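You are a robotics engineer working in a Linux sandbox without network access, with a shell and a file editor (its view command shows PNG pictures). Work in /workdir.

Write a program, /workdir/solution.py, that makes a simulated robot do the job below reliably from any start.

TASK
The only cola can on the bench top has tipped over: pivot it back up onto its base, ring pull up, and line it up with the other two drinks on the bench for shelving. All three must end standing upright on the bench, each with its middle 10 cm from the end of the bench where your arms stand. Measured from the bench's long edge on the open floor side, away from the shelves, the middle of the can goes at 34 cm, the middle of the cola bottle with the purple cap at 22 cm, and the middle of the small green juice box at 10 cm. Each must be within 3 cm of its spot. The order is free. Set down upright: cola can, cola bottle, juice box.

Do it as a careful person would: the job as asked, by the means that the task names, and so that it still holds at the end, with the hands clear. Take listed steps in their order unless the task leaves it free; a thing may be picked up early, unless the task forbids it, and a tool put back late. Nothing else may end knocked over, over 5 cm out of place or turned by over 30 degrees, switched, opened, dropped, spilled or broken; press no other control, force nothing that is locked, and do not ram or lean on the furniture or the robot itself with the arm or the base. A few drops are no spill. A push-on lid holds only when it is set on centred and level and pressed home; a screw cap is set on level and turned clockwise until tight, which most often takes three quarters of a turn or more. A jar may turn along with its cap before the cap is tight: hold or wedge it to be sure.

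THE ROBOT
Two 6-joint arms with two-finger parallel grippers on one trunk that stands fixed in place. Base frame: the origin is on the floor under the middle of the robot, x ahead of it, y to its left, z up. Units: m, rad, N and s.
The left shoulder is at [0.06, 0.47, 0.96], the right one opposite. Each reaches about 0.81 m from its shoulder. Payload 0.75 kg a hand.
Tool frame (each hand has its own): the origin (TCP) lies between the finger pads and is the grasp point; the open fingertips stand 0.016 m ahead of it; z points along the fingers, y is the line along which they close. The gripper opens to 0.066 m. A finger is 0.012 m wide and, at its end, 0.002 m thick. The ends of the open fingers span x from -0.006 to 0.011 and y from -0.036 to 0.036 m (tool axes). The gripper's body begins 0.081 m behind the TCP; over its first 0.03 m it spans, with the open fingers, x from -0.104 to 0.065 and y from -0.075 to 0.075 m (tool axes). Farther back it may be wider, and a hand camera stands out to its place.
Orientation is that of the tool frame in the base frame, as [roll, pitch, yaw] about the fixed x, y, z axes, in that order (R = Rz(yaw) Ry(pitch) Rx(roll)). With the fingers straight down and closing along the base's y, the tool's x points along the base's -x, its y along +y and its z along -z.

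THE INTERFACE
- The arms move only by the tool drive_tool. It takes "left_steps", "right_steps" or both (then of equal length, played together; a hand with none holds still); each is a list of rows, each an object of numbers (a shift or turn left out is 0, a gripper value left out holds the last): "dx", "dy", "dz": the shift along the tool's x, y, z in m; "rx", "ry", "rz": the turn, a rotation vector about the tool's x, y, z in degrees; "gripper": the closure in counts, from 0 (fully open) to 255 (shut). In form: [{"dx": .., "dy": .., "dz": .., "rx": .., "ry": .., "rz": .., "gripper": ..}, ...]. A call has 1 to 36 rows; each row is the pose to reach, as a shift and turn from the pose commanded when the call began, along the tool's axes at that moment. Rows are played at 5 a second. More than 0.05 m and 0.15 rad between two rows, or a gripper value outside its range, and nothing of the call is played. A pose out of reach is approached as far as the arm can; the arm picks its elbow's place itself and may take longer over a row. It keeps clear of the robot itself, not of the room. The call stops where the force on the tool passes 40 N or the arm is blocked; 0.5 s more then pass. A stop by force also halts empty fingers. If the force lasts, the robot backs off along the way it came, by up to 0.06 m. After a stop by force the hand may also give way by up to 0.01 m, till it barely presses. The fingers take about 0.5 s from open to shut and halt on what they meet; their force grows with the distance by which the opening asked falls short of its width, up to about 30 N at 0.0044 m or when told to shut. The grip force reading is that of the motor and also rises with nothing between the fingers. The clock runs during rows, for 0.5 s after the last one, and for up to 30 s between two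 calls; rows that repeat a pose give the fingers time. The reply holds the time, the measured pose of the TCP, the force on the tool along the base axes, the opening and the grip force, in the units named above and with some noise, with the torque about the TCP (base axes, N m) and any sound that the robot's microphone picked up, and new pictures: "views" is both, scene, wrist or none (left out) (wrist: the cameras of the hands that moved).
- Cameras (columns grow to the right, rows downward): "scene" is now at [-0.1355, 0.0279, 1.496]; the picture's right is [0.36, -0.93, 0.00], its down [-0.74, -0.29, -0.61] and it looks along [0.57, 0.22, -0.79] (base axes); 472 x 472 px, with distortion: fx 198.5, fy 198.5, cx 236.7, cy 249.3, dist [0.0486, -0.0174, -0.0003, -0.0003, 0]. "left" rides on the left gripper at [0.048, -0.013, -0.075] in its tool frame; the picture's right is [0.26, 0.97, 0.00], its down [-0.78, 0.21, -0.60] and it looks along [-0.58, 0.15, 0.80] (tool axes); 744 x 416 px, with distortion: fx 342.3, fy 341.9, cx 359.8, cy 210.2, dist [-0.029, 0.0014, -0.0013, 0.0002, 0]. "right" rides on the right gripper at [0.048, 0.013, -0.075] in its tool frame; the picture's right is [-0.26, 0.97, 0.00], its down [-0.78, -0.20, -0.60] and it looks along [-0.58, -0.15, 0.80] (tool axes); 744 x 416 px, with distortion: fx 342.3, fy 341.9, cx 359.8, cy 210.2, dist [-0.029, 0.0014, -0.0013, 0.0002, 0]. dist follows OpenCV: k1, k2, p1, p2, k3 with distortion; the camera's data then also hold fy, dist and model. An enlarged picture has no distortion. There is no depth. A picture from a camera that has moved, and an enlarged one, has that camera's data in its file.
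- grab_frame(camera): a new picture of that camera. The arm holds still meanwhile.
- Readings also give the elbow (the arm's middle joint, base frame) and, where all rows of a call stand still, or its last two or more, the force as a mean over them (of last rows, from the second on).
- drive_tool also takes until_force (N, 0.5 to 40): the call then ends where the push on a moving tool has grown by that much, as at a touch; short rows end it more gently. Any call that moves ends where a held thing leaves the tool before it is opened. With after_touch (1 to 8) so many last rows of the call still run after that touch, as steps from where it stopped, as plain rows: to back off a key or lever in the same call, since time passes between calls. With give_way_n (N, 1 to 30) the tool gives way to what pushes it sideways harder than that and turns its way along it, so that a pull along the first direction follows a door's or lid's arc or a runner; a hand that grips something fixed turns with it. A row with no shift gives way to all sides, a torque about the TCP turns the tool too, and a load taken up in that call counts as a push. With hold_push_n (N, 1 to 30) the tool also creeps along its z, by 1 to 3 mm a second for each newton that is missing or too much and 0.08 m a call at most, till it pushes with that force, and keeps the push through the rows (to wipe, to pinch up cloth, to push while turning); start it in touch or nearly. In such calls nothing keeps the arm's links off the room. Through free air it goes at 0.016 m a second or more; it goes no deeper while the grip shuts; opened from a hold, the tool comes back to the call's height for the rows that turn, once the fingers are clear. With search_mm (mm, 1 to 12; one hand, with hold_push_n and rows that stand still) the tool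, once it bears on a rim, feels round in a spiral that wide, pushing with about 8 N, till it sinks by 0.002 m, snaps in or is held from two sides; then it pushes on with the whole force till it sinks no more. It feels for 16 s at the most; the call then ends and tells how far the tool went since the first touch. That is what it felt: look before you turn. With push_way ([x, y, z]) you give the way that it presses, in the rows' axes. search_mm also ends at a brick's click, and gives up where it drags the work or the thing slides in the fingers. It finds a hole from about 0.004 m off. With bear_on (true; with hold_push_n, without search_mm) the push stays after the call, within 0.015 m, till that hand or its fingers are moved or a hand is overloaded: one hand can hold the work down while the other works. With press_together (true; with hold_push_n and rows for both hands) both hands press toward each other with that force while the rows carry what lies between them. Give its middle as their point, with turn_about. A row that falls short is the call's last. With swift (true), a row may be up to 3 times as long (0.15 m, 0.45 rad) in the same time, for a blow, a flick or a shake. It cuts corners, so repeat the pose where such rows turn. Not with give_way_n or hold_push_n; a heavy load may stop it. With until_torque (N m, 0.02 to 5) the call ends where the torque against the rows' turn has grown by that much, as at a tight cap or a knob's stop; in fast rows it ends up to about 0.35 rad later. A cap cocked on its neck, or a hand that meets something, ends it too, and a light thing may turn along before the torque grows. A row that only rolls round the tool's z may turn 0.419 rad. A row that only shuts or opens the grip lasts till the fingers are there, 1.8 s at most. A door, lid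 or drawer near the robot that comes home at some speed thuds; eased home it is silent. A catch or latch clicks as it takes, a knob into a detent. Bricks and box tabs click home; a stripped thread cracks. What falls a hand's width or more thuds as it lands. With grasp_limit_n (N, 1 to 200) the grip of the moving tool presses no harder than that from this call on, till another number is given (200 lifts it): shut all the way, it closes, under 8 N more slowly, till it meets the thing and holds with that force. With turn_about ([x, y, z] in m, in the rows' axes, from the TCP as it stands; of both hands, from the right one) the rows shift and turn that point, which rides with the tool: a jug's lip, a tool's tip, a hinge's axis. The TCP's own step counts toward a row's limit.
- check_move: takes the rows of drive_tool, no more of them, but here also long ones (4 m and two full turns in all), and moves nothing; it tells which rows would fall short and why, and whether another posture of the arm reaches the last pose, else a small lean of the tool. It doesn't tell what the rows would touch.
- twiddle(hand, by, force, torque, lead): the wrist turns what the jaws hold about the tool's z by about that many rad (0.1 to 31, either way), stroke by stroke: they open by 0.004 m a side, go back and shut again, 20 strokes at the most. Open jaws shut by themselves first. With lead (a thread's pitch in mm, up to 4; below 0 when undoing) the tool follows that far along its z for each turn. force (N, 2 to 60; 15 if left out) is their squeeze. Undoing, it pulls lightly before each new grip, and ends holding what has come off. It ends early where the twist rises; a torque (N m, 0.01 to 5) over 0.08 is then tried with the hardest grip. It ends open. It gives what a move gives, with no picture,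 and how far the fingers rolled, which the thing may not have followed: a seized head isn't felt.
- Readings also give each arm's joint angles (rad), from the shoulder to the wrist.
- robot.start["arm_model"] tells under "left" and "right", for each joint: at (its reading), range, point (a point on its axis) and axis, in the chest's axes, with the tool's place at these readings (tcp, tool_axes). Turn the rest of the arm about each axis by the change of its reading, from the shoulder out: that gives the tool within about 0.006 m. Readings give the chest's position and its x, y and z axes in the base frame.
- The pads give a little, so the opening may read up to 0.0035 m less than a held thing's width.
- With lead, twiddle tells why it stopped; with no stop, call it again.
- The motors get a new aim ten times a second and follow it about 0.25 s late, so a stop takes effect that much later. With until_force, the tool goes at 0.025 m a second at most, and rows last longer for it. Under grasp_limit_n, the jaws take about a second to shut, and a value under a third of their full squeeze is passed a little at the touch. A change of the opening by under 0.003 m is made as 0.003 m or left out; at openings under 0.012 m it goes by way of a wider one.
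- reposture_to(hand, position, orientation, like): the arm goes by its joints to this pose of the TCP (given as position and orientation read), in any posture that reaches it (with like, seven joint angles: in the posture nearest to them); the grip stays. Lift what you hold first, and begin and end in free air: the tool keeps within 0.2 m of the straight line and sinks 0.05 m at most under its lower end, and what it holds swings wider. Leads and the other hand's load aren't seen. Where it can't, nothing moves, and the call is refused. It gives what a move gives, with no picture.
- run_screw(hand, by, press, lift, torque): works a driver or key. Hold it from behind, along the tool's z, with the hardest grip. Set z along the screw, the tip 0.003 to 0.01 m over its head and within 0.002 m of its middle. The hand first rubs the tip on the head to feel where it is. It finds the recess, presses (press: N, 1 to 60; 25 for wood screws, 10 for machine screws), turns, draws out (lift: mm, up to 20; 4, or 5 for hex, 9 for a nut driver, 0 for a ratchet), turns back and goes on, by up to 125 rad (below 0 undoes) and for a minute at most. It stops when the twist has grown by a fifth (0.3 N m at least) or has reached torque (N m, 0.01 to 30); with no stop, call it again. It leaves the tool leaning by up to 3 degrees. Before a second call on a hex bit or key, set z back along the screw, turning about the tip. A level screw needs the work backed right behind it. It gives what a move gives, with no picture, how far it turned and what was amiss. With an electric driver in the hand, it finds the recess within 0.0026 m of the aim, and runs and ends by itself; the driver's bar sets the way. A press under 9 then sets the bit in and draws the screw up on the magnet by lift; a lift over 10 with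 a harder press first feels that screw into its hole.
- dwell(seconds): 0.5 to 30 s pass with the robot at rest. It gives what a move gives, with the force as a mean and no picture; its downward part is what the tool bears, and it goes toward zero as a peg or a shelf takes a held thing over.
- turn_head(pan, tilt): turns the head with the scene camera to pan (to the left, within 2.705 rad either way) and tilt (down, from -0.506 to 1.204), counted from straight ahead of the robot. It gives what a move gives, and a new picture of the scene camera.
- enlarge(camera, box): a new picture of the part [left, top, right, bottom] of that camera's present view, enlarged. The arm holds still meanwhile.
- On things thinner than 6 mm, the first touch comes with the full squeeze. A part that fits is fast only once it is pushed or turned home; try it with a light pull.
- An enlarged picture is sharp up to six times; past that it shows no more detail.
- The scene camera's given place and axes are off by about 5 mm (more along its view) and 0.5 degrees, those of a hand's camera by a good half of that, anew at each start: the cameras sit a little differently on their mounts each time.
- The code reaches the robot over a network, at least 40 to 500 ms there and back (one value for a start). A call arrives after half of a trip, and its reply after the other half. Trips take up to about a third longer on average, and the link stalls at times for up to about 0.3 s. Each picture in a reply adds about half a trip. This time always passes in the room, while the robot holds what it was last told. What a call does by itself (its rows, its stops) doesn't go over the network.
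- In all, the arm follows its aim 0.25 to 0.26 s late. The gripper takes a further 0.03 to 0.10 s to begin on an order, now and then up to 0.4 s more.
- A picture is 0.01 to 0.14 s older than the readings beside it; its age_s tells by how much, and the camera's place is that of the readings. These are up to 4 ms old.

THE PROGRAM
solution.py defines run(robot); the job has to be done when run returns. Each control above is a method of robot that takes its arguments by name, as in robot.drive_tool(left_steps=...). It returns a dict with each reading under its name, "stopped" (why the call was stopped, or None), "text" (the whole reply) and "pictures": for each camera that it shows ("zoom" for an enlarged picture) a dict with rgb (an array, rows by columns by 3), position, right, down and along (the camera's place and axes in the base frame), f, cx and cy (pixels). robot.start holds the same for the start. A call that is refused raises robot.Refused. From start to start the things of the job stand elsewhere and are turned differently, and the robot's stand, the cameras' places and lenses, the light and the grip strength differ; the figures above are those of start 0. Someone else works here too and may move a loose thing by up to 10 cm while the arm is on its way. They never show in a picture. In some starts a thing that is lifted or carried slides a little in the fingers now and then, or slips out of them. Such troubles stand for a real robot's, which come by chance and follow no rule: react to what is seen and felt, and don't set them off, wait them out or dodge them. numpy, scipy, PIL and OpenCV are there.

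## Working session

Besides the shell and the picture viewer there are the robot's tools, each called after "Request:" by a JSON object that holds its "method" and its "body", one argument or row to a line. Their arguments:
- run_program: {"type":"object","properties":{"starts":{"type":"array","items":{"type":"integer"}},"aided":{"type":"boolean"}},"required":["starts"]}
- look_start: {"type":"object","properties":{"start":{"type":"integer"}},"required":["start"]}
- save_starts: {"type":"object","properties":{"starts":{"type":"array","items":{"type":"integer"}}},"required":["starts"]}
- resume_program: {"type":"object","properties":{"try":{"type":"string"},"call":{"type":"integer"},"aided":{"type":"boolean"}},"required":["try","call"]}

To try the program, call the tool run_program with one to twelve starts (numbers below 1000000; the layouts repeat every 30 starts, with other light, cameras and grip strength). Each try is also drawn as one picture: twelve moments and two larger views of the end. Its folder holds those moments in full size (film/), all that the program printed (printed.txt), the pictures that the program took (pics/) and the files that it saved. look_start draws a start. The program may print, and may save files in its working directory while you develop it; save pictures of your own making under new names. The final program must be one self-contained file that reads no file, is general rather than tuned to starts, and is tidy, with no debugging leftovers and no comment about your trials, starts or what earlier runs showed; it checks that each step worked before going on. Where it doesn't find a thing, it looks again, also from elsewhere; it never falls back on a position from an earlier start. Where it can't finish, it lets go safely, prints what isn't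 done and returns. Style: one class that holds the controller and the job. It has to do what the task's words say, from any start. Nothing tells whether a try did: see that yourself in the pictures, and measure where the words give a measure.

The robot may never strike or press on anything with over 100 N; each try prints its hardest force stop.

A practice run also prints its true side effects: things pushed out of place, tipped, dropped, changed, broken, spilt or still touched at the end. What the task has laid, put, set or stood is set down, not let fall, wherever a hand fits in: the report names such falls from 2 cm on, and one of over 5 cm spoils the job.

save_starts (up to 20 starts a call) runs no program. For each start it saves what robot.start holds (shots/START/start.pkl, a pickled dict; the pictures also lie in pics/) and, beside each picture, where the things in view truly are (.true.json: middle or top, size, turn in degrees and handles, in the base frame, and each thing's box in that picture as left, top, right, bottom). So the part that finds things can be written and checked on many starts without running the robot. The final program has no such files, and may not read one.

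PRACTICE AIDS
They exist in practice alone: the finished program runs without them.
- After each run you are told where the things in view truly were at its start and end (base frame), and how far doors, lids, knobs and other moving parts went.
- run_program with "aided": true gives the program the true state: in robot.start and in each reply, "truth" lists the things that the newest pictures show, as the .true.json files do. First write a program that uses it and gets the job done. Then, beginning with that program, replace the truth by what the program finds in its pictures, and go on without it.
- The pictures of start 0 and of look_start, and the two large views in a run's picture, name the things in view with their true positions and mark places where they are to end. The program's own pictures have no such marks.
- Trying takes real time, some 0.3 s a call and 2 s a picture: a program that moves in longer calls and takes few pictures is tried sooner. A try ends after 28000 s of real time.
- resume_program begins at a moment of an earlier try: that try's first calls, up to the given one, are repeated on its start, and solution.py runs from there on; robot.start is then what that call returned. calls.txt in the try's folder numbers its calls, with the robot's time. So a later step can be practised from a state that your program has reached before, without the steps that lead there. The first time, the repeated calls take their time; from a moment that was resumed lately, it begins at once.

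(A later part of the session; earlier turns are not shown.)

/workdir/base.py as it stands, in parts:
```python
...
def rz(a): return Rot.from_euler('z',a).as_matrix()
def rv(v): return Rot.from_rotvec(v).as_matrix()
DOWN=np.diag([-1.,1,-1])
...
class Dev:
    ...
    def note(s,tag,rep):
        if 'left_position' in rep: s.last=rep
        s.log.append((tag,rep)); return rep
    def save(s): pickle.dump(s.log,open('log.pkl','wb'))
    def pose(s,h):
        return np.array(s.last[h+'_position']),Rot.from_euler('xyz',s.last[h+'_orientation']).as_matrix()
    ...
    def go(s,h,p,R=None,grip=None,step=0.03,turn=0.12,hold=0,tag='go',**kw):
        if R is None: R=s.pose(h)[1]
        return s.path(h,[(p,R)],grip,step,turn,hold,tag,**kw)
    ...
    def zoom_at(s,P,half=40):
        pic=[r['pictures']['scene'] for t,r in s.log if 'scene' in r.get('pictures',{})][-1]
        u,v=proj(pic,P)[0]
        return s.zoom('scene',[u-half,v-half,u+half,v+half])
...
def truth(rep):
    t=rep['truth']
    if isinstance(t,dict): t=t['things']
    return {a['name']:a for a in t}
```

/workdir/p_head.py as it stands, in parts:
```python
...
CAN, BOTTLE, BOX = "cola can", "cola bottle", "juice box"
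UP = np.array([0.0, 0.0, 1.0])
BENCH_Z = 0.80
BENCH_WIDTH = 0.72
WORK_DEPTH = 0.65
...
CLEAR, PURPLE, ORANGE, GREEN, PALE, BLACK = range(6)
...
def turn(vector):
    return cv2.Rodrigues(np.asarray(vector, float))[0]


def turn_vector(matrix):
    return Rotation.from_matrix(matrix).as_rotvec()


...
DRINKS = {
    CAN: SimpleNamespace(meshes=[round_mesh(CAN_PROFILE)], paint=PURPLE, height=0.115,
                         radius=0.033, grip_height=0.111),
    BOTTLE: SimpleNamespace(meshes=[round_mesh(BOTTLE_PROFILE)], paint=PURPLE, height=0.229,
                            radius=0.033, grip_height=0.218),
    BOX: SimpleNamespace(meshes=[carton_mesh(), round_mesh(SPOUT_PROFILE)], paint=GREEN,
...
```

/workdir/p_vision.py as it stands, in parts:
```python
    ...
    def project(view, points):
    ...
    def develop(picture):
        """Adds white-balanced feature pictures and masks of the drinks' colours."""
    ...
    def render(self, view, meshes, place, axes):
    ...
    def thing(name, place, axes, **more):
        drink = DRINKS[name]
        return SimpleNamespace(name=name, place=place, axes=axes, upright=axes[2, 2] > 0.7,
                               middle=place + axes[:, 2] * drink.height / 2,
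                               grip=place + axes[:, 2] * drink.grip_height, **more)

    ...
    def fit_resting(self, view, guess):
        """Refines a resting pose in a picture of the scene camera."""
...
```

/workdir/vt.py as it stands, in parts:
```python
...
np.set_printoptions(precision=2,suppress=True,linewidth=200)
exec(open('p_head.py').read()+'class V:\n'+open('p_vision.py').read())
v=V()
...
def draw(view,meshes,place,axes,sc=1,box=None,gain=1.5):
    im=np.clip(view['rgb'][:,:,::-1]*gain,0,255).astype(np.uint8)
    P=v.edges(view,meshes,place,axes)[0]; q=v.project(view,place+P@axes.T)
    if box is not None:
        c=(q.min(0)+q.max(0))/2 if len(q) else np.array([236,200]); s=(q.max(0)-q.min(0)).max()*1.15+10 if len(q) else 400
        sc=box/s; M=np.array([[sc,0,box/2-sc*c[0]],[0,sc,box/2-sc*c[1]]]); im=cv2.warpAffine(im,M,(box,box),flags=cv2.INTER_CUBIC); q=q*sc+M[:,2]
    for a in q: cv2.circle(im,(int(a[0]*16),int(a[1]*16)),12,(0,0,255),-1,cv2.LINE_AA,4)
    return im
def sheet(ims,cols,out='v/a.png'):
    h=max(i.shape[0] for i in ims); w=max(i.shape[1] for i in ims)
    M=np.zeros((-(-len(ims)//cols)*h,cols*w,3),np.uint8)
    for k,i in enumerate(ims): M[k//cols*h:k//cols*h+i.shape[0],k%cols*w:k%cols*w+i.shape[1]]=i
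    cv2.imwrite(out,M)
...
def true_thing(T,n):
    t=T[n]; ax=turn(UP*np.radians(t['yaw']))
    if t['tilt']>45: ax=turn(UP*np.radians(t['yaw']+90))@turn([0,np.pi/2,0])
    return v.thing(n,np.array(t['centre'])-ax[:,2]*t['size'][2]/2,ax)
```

View /workdir/v/a.png

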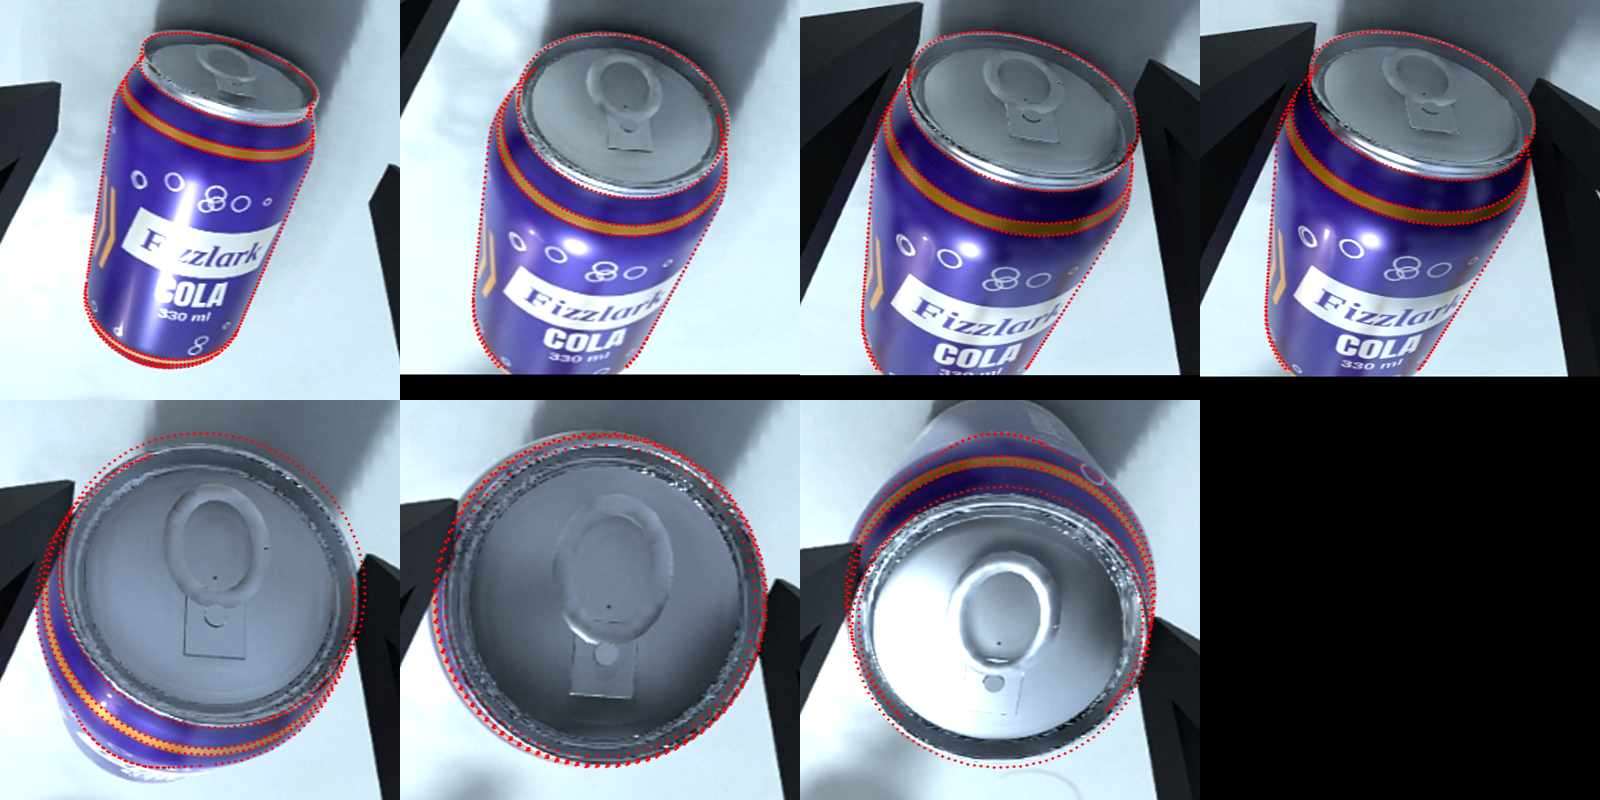

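View /workdir/runs/007_start7/film.png

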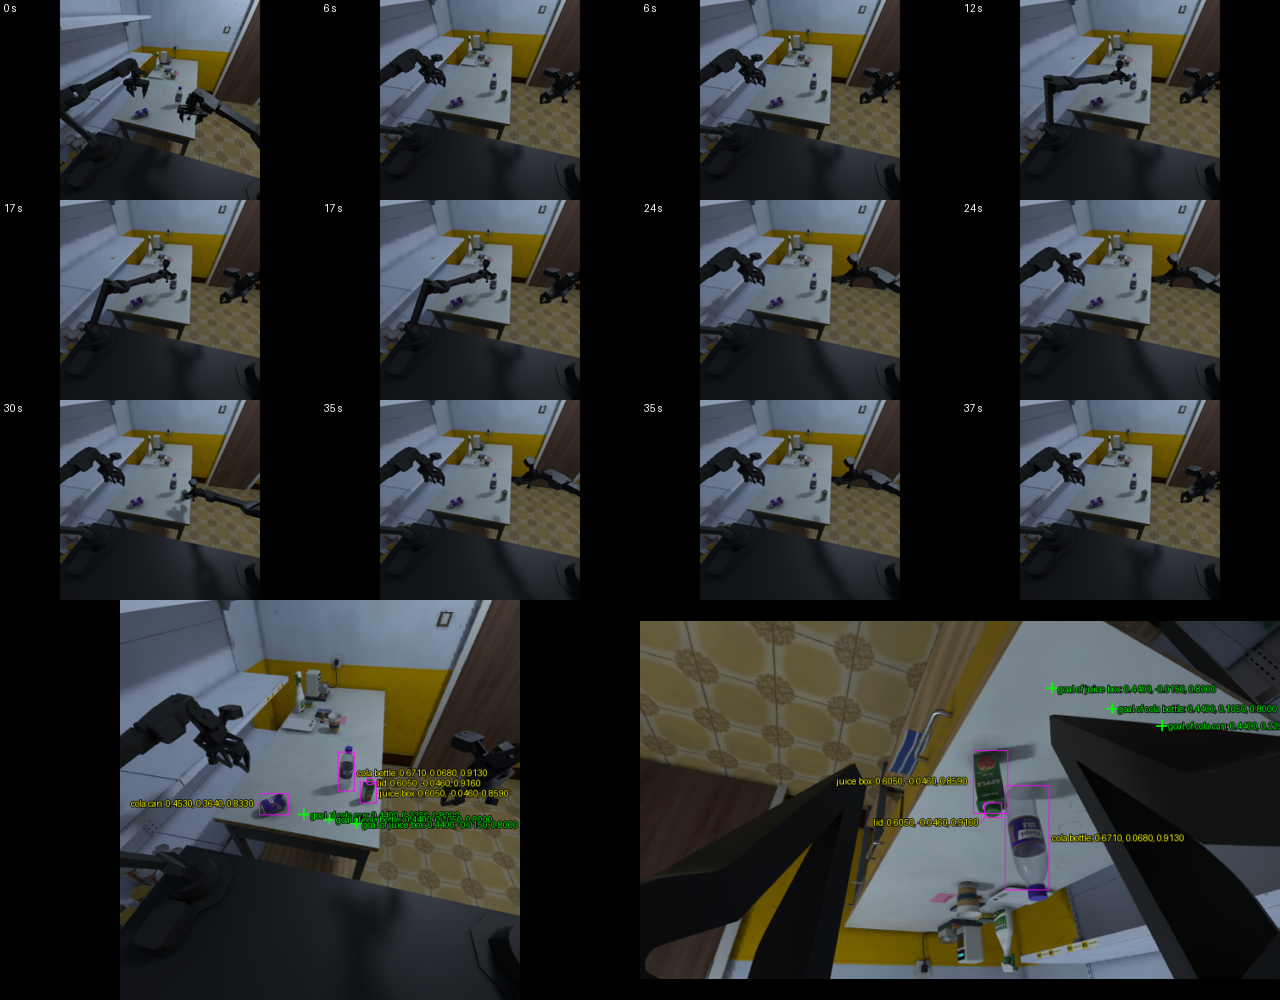

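```bash
cd /workdir && cat > e6.py <<'EOF'
def hand(az,pitch): return rz(az)@rv([0,-pitch,0])@DOWN
def run(robot):
    import io,contextlib
    d=Dev(robot)
    try:
      with contextlib.redirect_stdout(io.StringIO()):
        T=truth(robot.start)
        d.go('right',d.pose('right')[0]*[1,1,0]+[0,0,1.1],DOWN)
        d.go('right',[0.33,-0.25,1.12],hand(0.6,0.3))
        d.go('left',[0.33,0.38,1.12],hand(-0.3,0.3))
        r=d.note('head',robot.turn_head(pan=0.22,tilt=0.85)); T.update(truth(r))
        f=r['pictures']['scene']['f']
        d.zoom_at([0.5,0.17,0.85],0.56*f)
        d.zoom_at(T['cola can']['centre'],30)
        d.zoom_at(T['cola bottle']['centre'],40)
        d.zoom_at(T['juice box']['centre'],25)
    finally: d.save()
EOF
cat base.py e6.py > solution.py
```

```text
(no output)
```

Request:
{"method": "run_program", "body": {
  "starts": [0,1,2,4,9,10,15,16,22,23,26,27],
  "aided": true
}}

```text
start 0: the program ran to its end; ended at 7 s after 8 calls; force stops 0; side effects: none; picture: runs/009_start0/film.png
truly, at the start (base frame, m): cola can middle [0.403, 0.364, 0.833], turned 45.0 degrees; restocking bench top [1.17, 0.245, 0.8], turned 90.0 degrees; cola bottle middle [0.607, 0.072, 0.913], turned -23.0 degrees; juice box middle [0.426, -0.087, 0.859], turned 35.0 degrees; lid middle [0.426, -0.087, 0.916], turned 35.0 degrees; bottle cap middle [0.607, 0.072, 1.021], turned -23.0 degrees
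truly, at the end (base frame, m): cola can middle [0.403, 0.364, 0.833], turned 45.0 degrees; restocking bench top [1.17, 0.245, 0.8], turned 90.0 degrees; cola bottle middle [0.607, 0.072, 0.913], turned -23.0 degrees; juice box middle [0.426, -0.087, 0.859], turned 35.0 degrees; lid middle [0.426, -0.087, 0.916], turned 35.0 degrees; bottle cap middle [0.607, 0.072, 1.021], turned -23.0 degrees
truly, parts that move: ring pull turns from 0 (shut) to 100 (open) degrees: -0 at the start, -0 to -0 on the way, -0 at the end

start 1: the program ran to its end; ended at 7 s after 8 calls; force stops 0; side effects: none; picture: runs/009_start1/film.png
truly, at the start (base frame, m): cola can middle [0.453, 0.364, 0.833], turned 45.0 degrees; restocking bench top [1.22, 0.245, 0.8], turned 90.0 degrees; cola bottle middle [0.652, 0.137, 0.913], turned 96.0 degrees; juice box middle [0.539, -0.07, 0.859], turned -123.0 degrees; lid middle [0.539, -0.07, 0.916], turned -123.0 degrees; bottle cap middle [0.652, 0.137, 1.021], turned 96.0 degrees
truly, at the end (base frame, m): cola can middle [0.453, 0.364, 0.833], turned 45.0 degrees; restocking bench top [1.22, 0.245, 0.8], turned 90.0 degrees; cola bottle middle [0.652, 0.137, 0.913], turned 96.0 degrees; juice box middle [0.539, -0.07, 0.859], turned -123.0 degrees; lid middle [0.539, -0.07, 0.916], turned -123.0 degrees; bottle cap middle [0.652, 0.137, 1.021], turned 96.0 degrees
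truly, parts that move: ring pull turns from 0 (shut) to 100 (open) degrees: -0 at the start, -0 to -0 on the way, -0 at the end

start 2: the program ran to its end; ended at 6 s after 8 calls; force stops 0; side effects: none; picture: runs/009_start2/film.png
truly, at the start (base frame, m): cola can middle [0.453, 0.365, 0.833], turned 45.0 degrees; restocking bench top [1.22, 0.245, 0.8], turned 90.0 degrees; cola bottle middle [0.678, 0.092, 0.913], turned -14.0 degrees; juice box middle [0.524, -0.081, 0.859], turned -30.0 degrees; lid middle [0.524, -0.081, 0.916], turned -30.0 degrees; bottle cap middle [0.678, 0.092, 1.021], turned -14.0 degrees
truly, at the end (base frame, m): cola can middle [0.453, 0.365, 0.833], turned 45.0 degrees; restocking bench top [1.22, 0.245, 0.8], turned 90.0 degrees; cola bottle middle [0.678, 0.092, 0.913], turned -14.0 degrees; juice box middle [0.524, -0.081, 0.859], turned -30.0 degrees; lid middle [0.524, -0.081, 0.916], turned -30.0 degrees
truly, parts that move: ring pull turns from 0 (shut) to 100 (open) degrees: -0 at the start, -0 to -0 on the way, -0 at the end

start 4: the program ran to its end; ended at 8 s after 8 calls; force stops 0; side effects: none; picture: runs/009_start4/film.png
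truly, at the start (base frame, m): cola can middle [0.403, 0.414, 0.833], turned 45.0 degrees; restocking bench top [1.17, 0.295, 0.8], turned 90.0 degrees; cola bottle middle [0.562, 0.21, 0.913], turned -1.0 degrees; juice box middle [0.527, -0.018, 0.859], turned -137.0 degrees; lid middle [0.527, -0.018, 0.916], turned -137.0 degrees; bottle cap middle [0.562, 0.21, 1.021], turned -1.0 degrees; left bench drawer middle [0.632, 0.091, 0.681], slid to 0.0 (shut 0.0, open 0.38)
truly, at the end (base frame, m): cola can middle [0.403, 0.414, 0.833], turned 45.0 degrees; restocking bench top [1.17, 0.295, 0.8], turned 90.0 degrees; cola bottle middle [0.562, 0.21, 0.913], turned -1.0 degrees; juice box middle [0.527, -0.018, 0.859], turned -137.0 degrees; bottle cap middle [0.562, 0.21, 1.021], turned -1.0 degrees; lid middle [0.527, -0.018, 0.916], turned -137.0 degrees
truly, parts that move: left bench drawer slides from 0 (shut) to 380 (open) mm: 0 at the start, 0 to 0 on the way, 0 at the end; ring pull turns from 0 (shut) to 100 (open) degrees: -0 at the start, -0 to -0 on the way, -0 at the end

start 9: the program ran to its end; ended at 9 s after 8 calls; force stops 0; side effects: none; picture: runs/009_start9/film.png
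truly, at the start (base frame, m): cola can middle [0.403, 0.364, 0.833], turned 45.0 degrees; restocking bench top [1.17, 0.245, 0.8], turned 90.0 degrees; cola bottle middle [0.527, 0.188, 0.913], turned -32.0 degrees; juice box middle [0.474, -0.026, 0.859], turned 91.0 degrees; lid middle [0.474, -0.026, 0.916], turned 91.0 degrees; bottle cap middle [0.527, 0.188, 1.021], turned -32.0 degrees; left bench drawer middle [0.632, 0.041, 0.681], slid to 0.0 (shut 0.0, open 0.38)
truly, at the end (base frame, m): cola can middle [0.403, 0.364, 0.833], turned 45.0 degrees; restocking bench top [1.17, 0.245, 0.8], turned 90.0 degrees; cola bottle middle [0.527, 0.188, 0.913], turned -32.0 degrees; juice box middle [0.474, -0.026, 0.859], turned 91.0 degrees; bottle cap middle [0.527, 0.188, 1.021], turned -32.0 degrees; lid middle [0.474, -0.026, 0.916], turned 91.0 degrees
truly, parts that move: left bench drawer slides from 0 (shut) to 380 (open) mm: 0 at the start, 0 to 0 on the way, 0 at the end; ring pull turns from 0 (shut) to 100 (open) degrees: -0 at the start, -0 to -0 on the way, -0 at the end

start 10: the program ran to its end; ended at 8 s after 8 calls; force stops 0; side effects: none; picture: runs/009_start10/film.png
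truly, at the start (base frame, m): cola can middle [0.453, 0.414, 0.833], turned 45.0 degrees; restocking bench top [1.22, 0.295, 0.8], turned 90.0 degrees; cola bottle middle [0.585, 0.153, 0.913], turned -101.0 degrees; juice box middle [0.517, -0.03, 0.859], turned -138.0 degrees; lid middle [0.517, -0.03, 0.916], turned -138.0 degrees; ring pull middle [0.413, 0.455, 0.834], turned to -0.0 degrees (shut 0.0, open 100.0); bottle cap middle [0.585, 0.153, 1.021], turned -101.0 degrees
truly, at the end (base frame, m): cola can middle [0.453, 0.414, 0.833], turned 45.0 degrees; restocking bench top [1.22, 0.295, 0.8], turned 90.0 degrees; cola bottle middle [0.585, 0.153, 0.913], turned -101.0 degrees; juice box middle [0.517, -0.03, 0.859], turned -138.0 degrees; ring pull middle [0.413, 0.455, 0.834], turned to -0.0 degrees (shut 0.0, open 100.0); lid middle [0.517, -0.03, 0.916], turned -138.0 degrees; bottle cap middle [0.585, 0.153, 1.021], turned -101.0 degrees
truly, parts that move: ring pull turns from 0 (shut) to 100 (open) degrees: -0 at the start, -0 to -0 on the way, -0 at the end

start 15: the program ran to its end; ended at 7 s after 8 calls; force stops 0; side effects: none; picture: runs/009_start15/film.png
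truly, at the start (base frame, m): cola can middle [0.403, 0.314, 0.833], turned 45.0 degrees; restocking bench top [1.17, 0.195, 0.8], turned 90.0 degrees; cola bottle middle [0.596, 0.015, 0.913], turned -139.0 degrees; juice box middle [0.51, -0.139, 0.859], turned -177.0 degrees; lid middle [0.51, -0.139, 0.916], turned -177.0 degrees; bottle cap middle [0.596, 0.015, 1.021], turned -139.0 degrees
truly, at the end (base frame, m): cola can middle [0.403, 0.314, 0.833], turned 45.0 degrees; restocking bench top [1.17, 0.195, 0.8], turned 90.0 degrees; cola bottle middle [0.596, 0.015, 0.913], turned -139.0 degrees; juice box middle [0.51, -0.139, 0.859], turned -177.0 degrees; lid middle [0.51, -0.139, 0.916], turned -177.0 degrees; bottle cap middle [0.596, 0.015, 1.021], turned -139.0 degrees
truly, parts that move: ring pull turns from 0 (shut) to 100 (open) degrees: -0 at the start, -0 to -0 on the way, -0 at the end

start 16: the program ran to its end; ended at 9 s after 8 calls; force stops 0; side effects: none; picture: runs/009_start16/film.png
truly, at the start (base frame, m): cola can middle [0.403, 0.414, 0.833], turned 45.0 degrees; restocking bench top [1.17, 0.295, 0.8], turned 90.0 degrees; cola bottle middle [0.585, 0.152, 0.913], turned 75.0 degrees; juice box middle [0.548, -0.044, 0.859], turned -90.0 degrees; lid middle [0.548, -0.044, 0.916], turned -90.0 degrees; bottle cap middle [0.585, 0.152, 1.021], turned 75.0 degrees
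truly, at the end (base frame, m): cola can middle [0.403, 0.414, 0.833], turned 45.0 degrees; restocking bench top [1.17, 0.295, 0.8], turned 90.0 degrees; cola bottle middle [0.585, 0.152, 0.913], turned 75.0 degrees; juice box middle [0.548, -0.044, 0.859], turned -90.0 degrees; bottle cap middle [0.585, 0.152, 1.021], turned 75.0 degrees; lid middle [0.548, -0.044, 0.916], turned -90.0 degrees
truly, parts that move: ring pull turns from 0 (shut) to 100 (open) degrees: -0 at the start, -0 to -0 on the way, -0 at the end

start 22: the program ran to its end; ended at 6 s after 8 calls; force stops 0; side effects: none; picture: runs/009_start22/film.png
truly, at the start (base frame, m): cola can middle [0.453, 0.315, 0.833], turned 45.0 degrees; restocking bench top [1.22, 0.195, 0.8], turned 90.0 degrees; cola bottle middle [0.663, 0.094, 0.913], turned 179.0 degrees; juice box middle [0.517, -0.081, 0.859], turned 89.0 degrees; lid middle [0.517, -0.081, 0.916], turned 89.0 degrees; ring pull middle [0.413, 0.355, 0.834], turned to -0.0 degrees (shut 0.0, open 100.0); bottle cap middle [0.663, 0.094, 1.021], turned 179.0 degrees
truly, at the end (base frame, m): cola can middle [0.453, 0.315, 0.833], turned 45.0 degrees; restocking bench top [1.22, 0.195, 0.8], turned 90.0 degrees; cola bottle middle [0.663, 0.094, 0.913], turned 179.0 degrees; juice box middle [0.517, -0.081, 0.859], turned 89.0 degrees; ring pull middle [0.413, 0.355, 0.834], turned to -0.0 degrees (shut 0.0, open 100.0); lid middle [0.517, -0.081, 0.916], turned 89.0 degrees; bottle cap middle [0.663, 0.094, 1.021], turned 179.0 degrees
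truly, parts that move: ring pull turns from 0 (shut) to 100 (open) degrees: -0 at the start, -0 to -0 on the way, -0 at the end

start 23: the program ran to its end; ended at 7 s after 8 calls; force stops 0; side effects: none; picture: runs/009_start23/film.png
truly, at the start (base frame, m): cola can middle [0.403, 0.364, 0.833], turned 45.0 degrees; restocking bench top [1.17, 0.245, 0.8], turned 90.0 degrees; cola bottle middle [0.528, 0.163, 0.913], turned -172.0 degrees; juice box middle [0.486, -0.066, 0.859], turned 164.0 degrees; lid middle [0.486, -0.066, 0.916], turned 164.0 degrees; bottle cap middle [0.528, 0.163, 1.021], turned -172.0 degrees
truly, at the end (base frame, m): cola can middle [0.403, 0.364, 0.833], turned 45.0 degrees; restocking bench top [1.17, 0.245, 0.8], turned 90.0 degrees; cola bottle middle [0.528, 0.163, 0.913], turned -172.0 degrees; juice box middle [0.486, -0.066, 0.859], turned 164.0 degrees; bottle cap middle [0.528, 0.163, 1.021], turned -172.0 degrees; lid middle [0.486, -0.066, 0.916], turned 164.0 degrees
truly, parts that move: ring pull turns from 0 (shut) to 100 (open) degrees: -0 at the start, -0 to -0 on the way, -0 at the end

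start 26: the program ran to its end; ended at 6 s after 8 calls; force stops 0; side effects: none; picture: runs/009_start26/film.png
truly, at the start (base frame, m): cola can middle [0.403, 0.364, 0.833], turned 45.0 degrees; restocking bench top [1.17, 0.245, 0.8], turned 90.0 degrees; cola bottle middle [0.605, 0.067, 0.913], turned 91.0 degrees; juice box middle [0.439, -0.08, 0.859], turned 93.0 degrees; lid middle [0.439, -0.08, 0.916], turned 93.0 degrees; bottle cap middle [0.605, 0.067, 1.021], turned 91.0 degrees
truly, at the end (base frame, m): cola can middle [0.403, 0.364, 0.833], turned 45.0 degrees; restocking bench top [1.17, 0.245, 0.8], turned 90.0 degrees; cola bottle middle [0.605, 0.067, 0.913], turned 91.0 degrees; juice box middle [0.439, -0.08, 0.859], turned 93.0 degrees; lid middle [0.439, -0.08, 0.916], turned 93.0 degrees; bottle cap middle [0.605, 0.067, 1.021], turned 91.0 degrees
truly, parts that move: ring pull turns from 0 (shut) to 100 (open) degrees: -0 at the start, -0 to -0 on the way, -0 at the end

start 27: the program ran to its end; ended at 8 s after 8 calls; force stops 0; side effects: none; picture: runs/009_start27/film.png
truly, at the start (base frame, m): cola can middle [0.403, 0.364, 0.833], turned 45.0 degrees; restocking bench top [1.17, 0.245, 0.8], turned 90.0 degrees; cola bottle middle [0.546, 0.084, 0.913], turned -23.0 degrees; juice box middle [0.45, -0.097, 0.859], turned 68.0 degrees; lid middle [0.45, -0.097, 0.916], turned 68.0 degrees; bottle cap middle [0.546, 0.084, 1.021], turned -23.0 degrees
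truly, at the end (base frame, m): cola can middle [0.403, 0.364, 0.833], turned 45.0 degrees; restocking bench top [1.17, 0.245, 0.8], turned 90.0 degrees; cola bottle middle [0.546, 0.084, 0.913], turned -23.0 degrees; juice box middle [0.45, -0.097, 0.859], turned 68.0 degrees; lid middle [0.45, -0.097, 0.916], turned 68.0 degrees; bottle cap middle [0.546, 0.084, 1.021], turned -23.0 degrees
truly, parts that move: ring pull turns from 0 (shut) to 100 (open) degrees: -0 at the start, -0 to -0 on the way, -0 at the end
```

```bash
cd /workdir && cat > t6.py <<'EOF'
exec(open('vt.py').read())
ims=[]
for f in sorted(glob.glob('runs/009*/log.pkl')):
    log=pickle.load(open(f,'rb')); ims.append(log[5][1]['pictures']['zoom']['rgb'][:,:,::-1])
sheet(ims,4)
EOF
python t6.py
```

```text
(no output)
```

View /workdir/v/a.png

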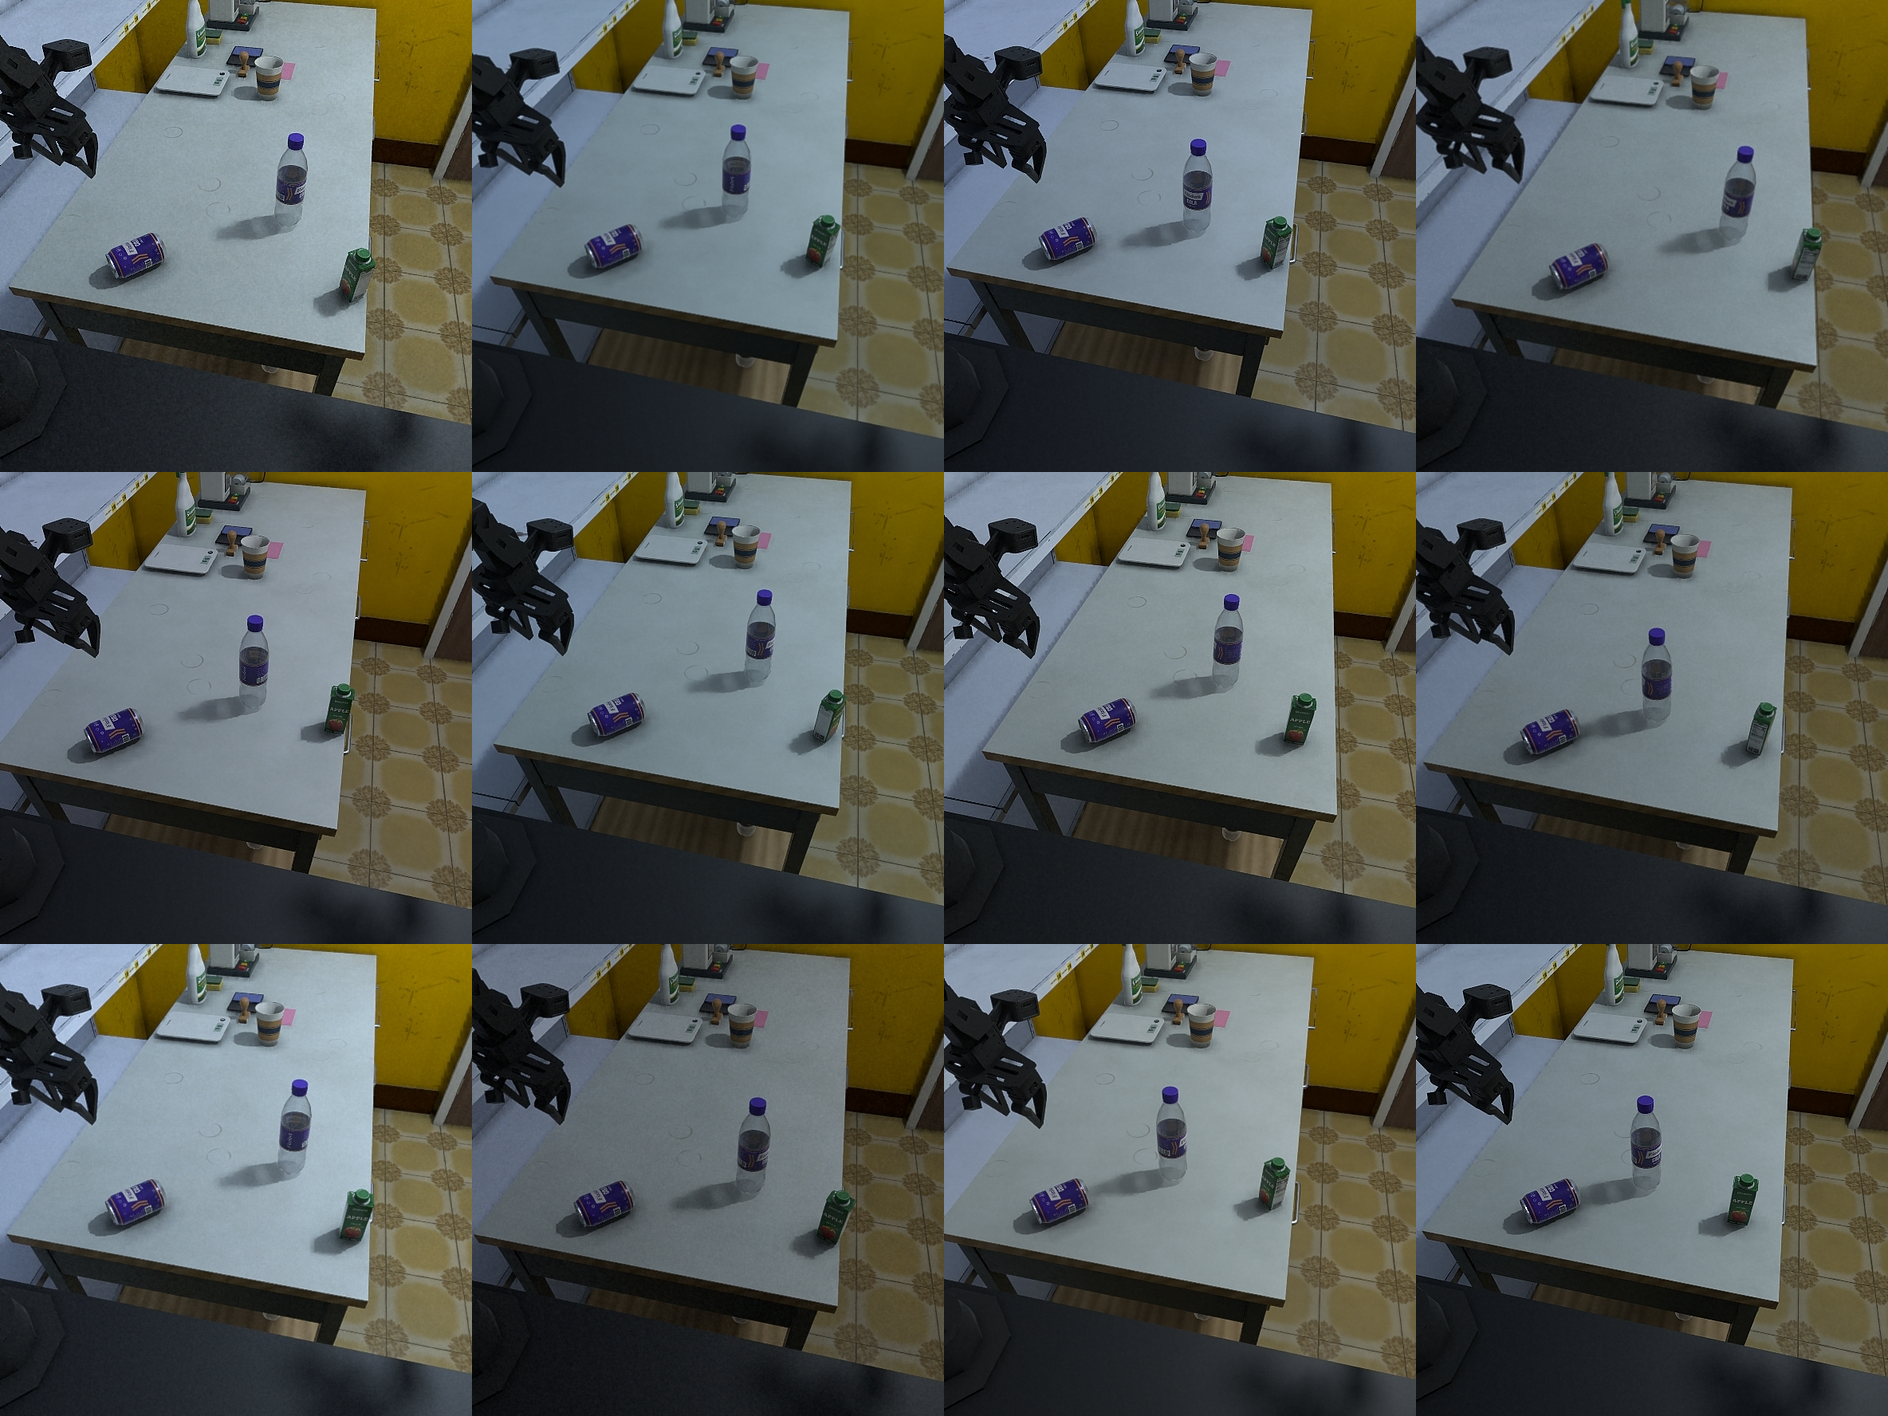

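```bash
cd /workdir && cat > p_find.py <<'EOF'

    def find_drinks(self, view, names):
        """Rough poses of those of the named drinks that a wide picture shows on the bench."""
        view = dict(view, hidden=np.zeros(view["blue"].shape, bool))
        found = {}
        for name in names:
            drink = DRINKS[name]
            mask = (view["masks"][drink.paint] & ~view["hidden"]).astype(np.uint8)
            _, _, stats, centres = cv2.connectedComponentsWithStats(
                cv2.morphologyEx(mask, cv2.MORPH_CLOSE, np.ones((5, 5))))
            largest = [blob for blob in 1 + np.argsort(-stats[1:, 4]) if stats[blob, 4] > 40][:4]
            guesses = [guess for blob in largest for guess in self.guesses(view, name, centres[blob])
                       if guess.cover > 0.42 and self.bench_margin(guess.middle) > -0.03]
            if guesses:
                found[name] = max(guesses, key=lambda guess: guess.score)
                view["hidden"] |= self.outline(view, drink.meshes, found[name].place, found[name].axes)
        return found

    def outline(self, view, meshes, place, axes):
        return cv2.dilate(self.render(view, meshes, place, axes), np.ones((5, 5))) > 0

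    def refine(self, view, rough):
        """The resting pose that fits an enlarged picture of a drink best, or None."""
        guesses = self.guesses(view, rough.name, self.project(view, rough.middle))
        best = max((self.fit_resting(view, guess) for guess in guesses[:8]), key=lambda fit: fit.score)
        return best if best.support > 0.45 and best.cover > 0.42 else None

    def find_edge(self, view, inward, span, offsets):
        """The straight line where the pale bench top begins: contrast, inward normal and offset."""
        lines = []
        for angle in np.radians(np.arange(-12, 12, 0.25)):
            normal = turn(UP * angle) @ inward
            points = offsets[:, None, None] * normal + span[:, None] * np.cross(UP, normal) + UP * BENCH_Z
            pale = cv2.remap(view["blue"], self.project(view, points).astype(np.float32), None,
                             cv2.INTER_LINEAR, borderMode=cv2.BORDER_REPLICATE)
            rise = np.clip(pale[4:] - pale[:-4], -0.7, 0.7).mean(1)
            lines.append((rise.max(), normal, offsets[2 + rise.argmax()]))
        return max(lines, key=lambda line: line[0])

    def find_bench(self, view):
        """The bench's near end and its edge on the floor side, or None."""
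        contrasts, normals, offsets = map(np.array, zip(
            self.find_edge(view, [1, 0, 0], np.linspace(0.0, 0.45, 90), np.arange(0.15, 0.55, 0.002)),
            self.find_edge(view, [0, 1, 0], np.linspace(-0.8, -0.35, 90), np.arange(-0.35, 0.15, 0.002))))
        self.dbg=contrasts
        if contrasts.min() < 0.15 or abs(normals[0] @ normals[1]) > 0.07:
            return None
        return SimpleNamespace(normals=normals, offsets=offsets)

    def from_edges(self, points):
        """Distances from the bench's near end and from its edge on the floor side."""
        return points @ self.bench.normals.T - self.bench.offsets

    def on_bench(self, distances):
        return np.r_[np.linalg.solve(self.bench.normals[:, :2], self.bench.offsets + distances), BENCH_Z]

    def bench_margin(self, point):
        ahead, across = self.from_edges(point)
        return min(ahead, across, WORK_DEPTH - ahead, BENCH_WIDTH - across)
EOF
sed -i "s/open('p_vision.py').read())/open('p_vision.py').read()+open('p_find.py').read())/" vt.py
cat > t7.py <<'EOF'
exec(open('vt.py').read())
ims=[]
for f in sorted(glob.glob('runs/00[79]*/log.pkl')):
    log=pickle.load(open(f,'rb')); T=truth(log[0][1]); T.update(truth(log[4][1]))
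    t0=time.time()
    w=v.develop(log[5][1]['pictures']['zoom'])
    v.bench=v.find_bench(w); e=np.array(T['restocking bench']['top'][:2])-[.88,.36]
    t1=time.time()
    F=v.find_drinks(w,list(DRINKS)); t2=time.time()
    print(f[5:16],v.dbg,'corner err',(v.on_bench(np.zeros(2))[:2]-e)*1e3,np.degrees([v.bench.normals[0,1],-v.bench.normals[1,0]]),'%.1f %.1f'%(t1-t0,t2-t1))
    for k,n in enumerate((CAN,BOTTLE,BOX)):
        z=v.develop(log[6+k][1]['pictures']['zoom']); th=true_thing(T,n); t0=time.time()
        r=v.refine(z,F[n]); t1=time.time()
        ex=''
        if n==CAN:
            fl=v.fit_resting(z,v.thing(n,r.place+r.axes[:,2]*.115,turn(UP*np.pi)@r.axes)); ex='dir %.2f flipped %.2f %.2f'%(r.axes[:,2]@th.axes[:,2],fl.support,fl.score/r.score)
        if n==BOX: ex='yaw err %.1f'%((np.degrees(turn_vector(r.axes@th.axes.T)[2])+90)%180-90)
        print('    ',n[-3:],'rough %.2f'%F[n].cover,F[n].upright,r.upright,'rel err',(v.from_edges(r.middle)-(th.middle[:2]-e))*1e3,'cov %.2f sup %.2f'%(r.cover,r.support),ex,'%.1f'%(t1-t0))
EOF
python t7.py
```

```text
007_start12 [0.65 0.35] corner err [ 3.26 -5.57] [-0.25 -0.5 ] 0.1 0.2
     can rough 0.69 False False rel err [ 3.66 16.56] cov 0.78 sup 0.49 dir 1.00 flipped 0.41 0.79 0.1Traceback (most recent call last):
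  File "/workdir/t7.py", line 18, in <module>
    print('    ',n[-3:],'rough %.2f'%F[n].cover,F[n].upright,r.upright,'rel err',(v.from_edges(r.middle)-(th.middle[:2]-e))*1e3,'cov %.2f sup %.2f'%(r.cover,r.support),ex,'%.1f'%(t1-t0))
                                                             ^^^^^^^^^
AttributeError: 'NoneType' object has no attribute 'upright'
```

```bash
cd /workdir && cat > t8.py <<'EOF'
exec(open('vt.py').read())
ims=[]
for f in sorted(glob.glob('runs/00[79]*/log.pkl'))[:4]:
    log=pickle.load(open(f,'rb')); T=truth(log[0][1]); T.update(truth(log[4][1]))
    w=v.develop(log[5][1]['pictures']['zoom'])
    v.bench=v.find_bench(w); F=v.find_drinks(w,list(DRINKS))
    for k,n in enumerate((CAN,BOTTLE,BOX)):
        z=v.develop(log[6+k][1]['pictures']['zoom'])
        G=v.guesses(z,n,v.project(z,F[n].middle)); R=[v.fit_resting(z,g) for g in G[:8]]; r=max(R,key=lambda f:f.score)
        print(n,F[n].middle*1e3,G[0].middle*1e3,r.middle*1e3,T[n]['centre'],r.support,r.cover)
        ims.append(draw(z,DRINKS[n].meshes,r.place,r.axes,box=400))
sheet(ims,3)
EOF
python t8.py
```

```text
cola can [410.89 326.4  833.  ] [411.42 324.26 833.  ] [412.07 323.97 833.02] [0.403, 0.314, 0.833] 0.49467873468149665 0.7768836088610052
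cola bottle [901.69 100.32 833.  ] [904.54  64.59 833.  ] [814.06  87.89 914.5 ] [0.602, 0.062, 0.913] 0.21887829830346647 0.5094928986233778
juice box [ 567.74 -147.52  860.5 ] [ 565.74 -147.58  860.5 ] [ 565.19 -148.6   860.5 ] [0.552, -0.144, 0.859] 0.6814491984102438 0.7349730340814962
cola can [389.52 369.13 833.  ] [388.33 368.1  833.  ] [389.26 368.96 832.97] [0.403, 0.364, 0.833] 0.6575444885048527 0.7813800403435576
cola bottle [580.61 178.79 914.5 ] [579.9 177.1 914.5] [580.74 177.39 914.49] [0.596, 0.171, 0.913] 0.7608451058093549 0.8122738648687693
juice box [491.47 -20.12 860.5 ] [491.71 -21.02 860.5 ] [492.52 -21.   860.5 ] [0.504, -0.028, 0.859] 0.6721523329479728 0.877589214084536
cola can [395.53 368.   833.  ] [396.68 366.17 833.  ] [396.6  365.85 832.97] [0.403, 0.364, 0.833] 0.6682876265220342 0.7716305788775961
cola bottle [556.7 161.8 914.5] [552.16 161.57 914.5 ] [553.1  161.76 914.49] [0.564, 0.162, 0.913] 0.6547459656347279 0.5998627316403569
juice box [499.85 -29.59 860.5 ] [498.22 -30.61 860.5 ] [498.11 -31.7  860.5 ] [0.51, -0.034, 0.859] 0.6946950109945954 0.7203766675385823
cola can [447.26 368.31 833.  ] [445.13 365.4  833.  ] [445.43 365.58 832.98] [0.453, 0.364, 0.833] 0.7571535126848422 0.7824176563538436
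cola bottle [659.97  69.02 914.5 ] [661.41  67.86 914.5 ] [661.84  68.54 914.5 ] [0.671, 0.068, 0.913] 0.783409952207978 0.5707099465352407
juice box [598.65 -41.39 860.5 ] [595.69 -44.9  860.5 ] [596.35 -44.41 860.5 ] [0.605, -0.046, 0.859] 0.6746614239729725 0.7195372750642673
```

View /workdir/v/a.png

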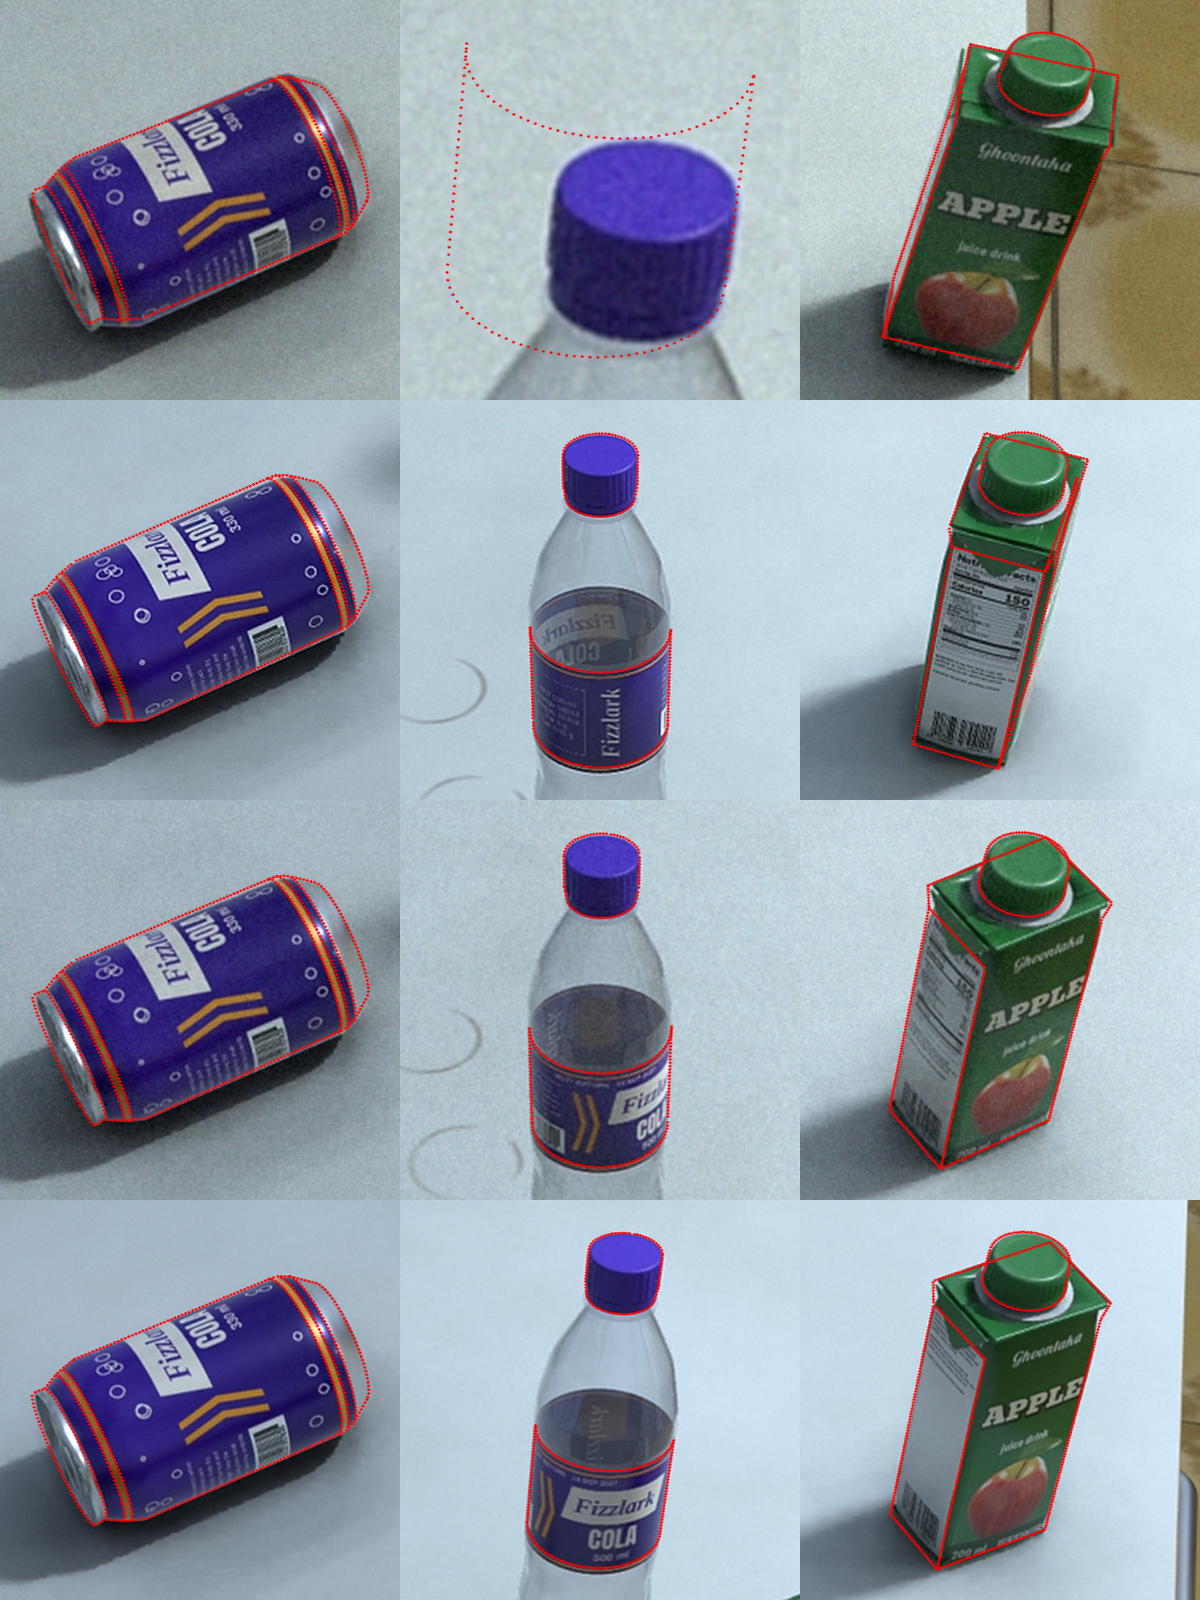

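```bash
cd /workdir && cat > t9.py <<'EOF'
exec(open('vt.py').read())
ims=[]
for f in sorted(glob.glob('runs/00[79]*/log.pkl')):
    log=pickle.load(open(f,'rb')); T=truth(log[0][1]); T.update(truth(log[4][1]))
    w=v.develop(log[5][1]['pictures']['zoom'])
    u,y=v.project(w,np.array(T[BOTTLE]['centre'])).astype(int)
    s=np.s_[y-65:y+45,u-30:u+30]
    a=np.clip(w['rgb'][s][:,:,::-1]*1.4,0,255).astype(np.uint8); b=cv2.applyColorMap((w['features'][s][...,0]*255).astype(np.uint8),cv2.COLORMAP_JET); c=np.dstack([w['masks'][PURPLE][s]*255]*3).astype(np.uint8)
    ims.append(cv2.resize(np.hstack([a,b,c]),None,fx=1.6,fy=1.6))
sheet(ims,6)
EOF
python t9.py
```

```text
(no output)
```

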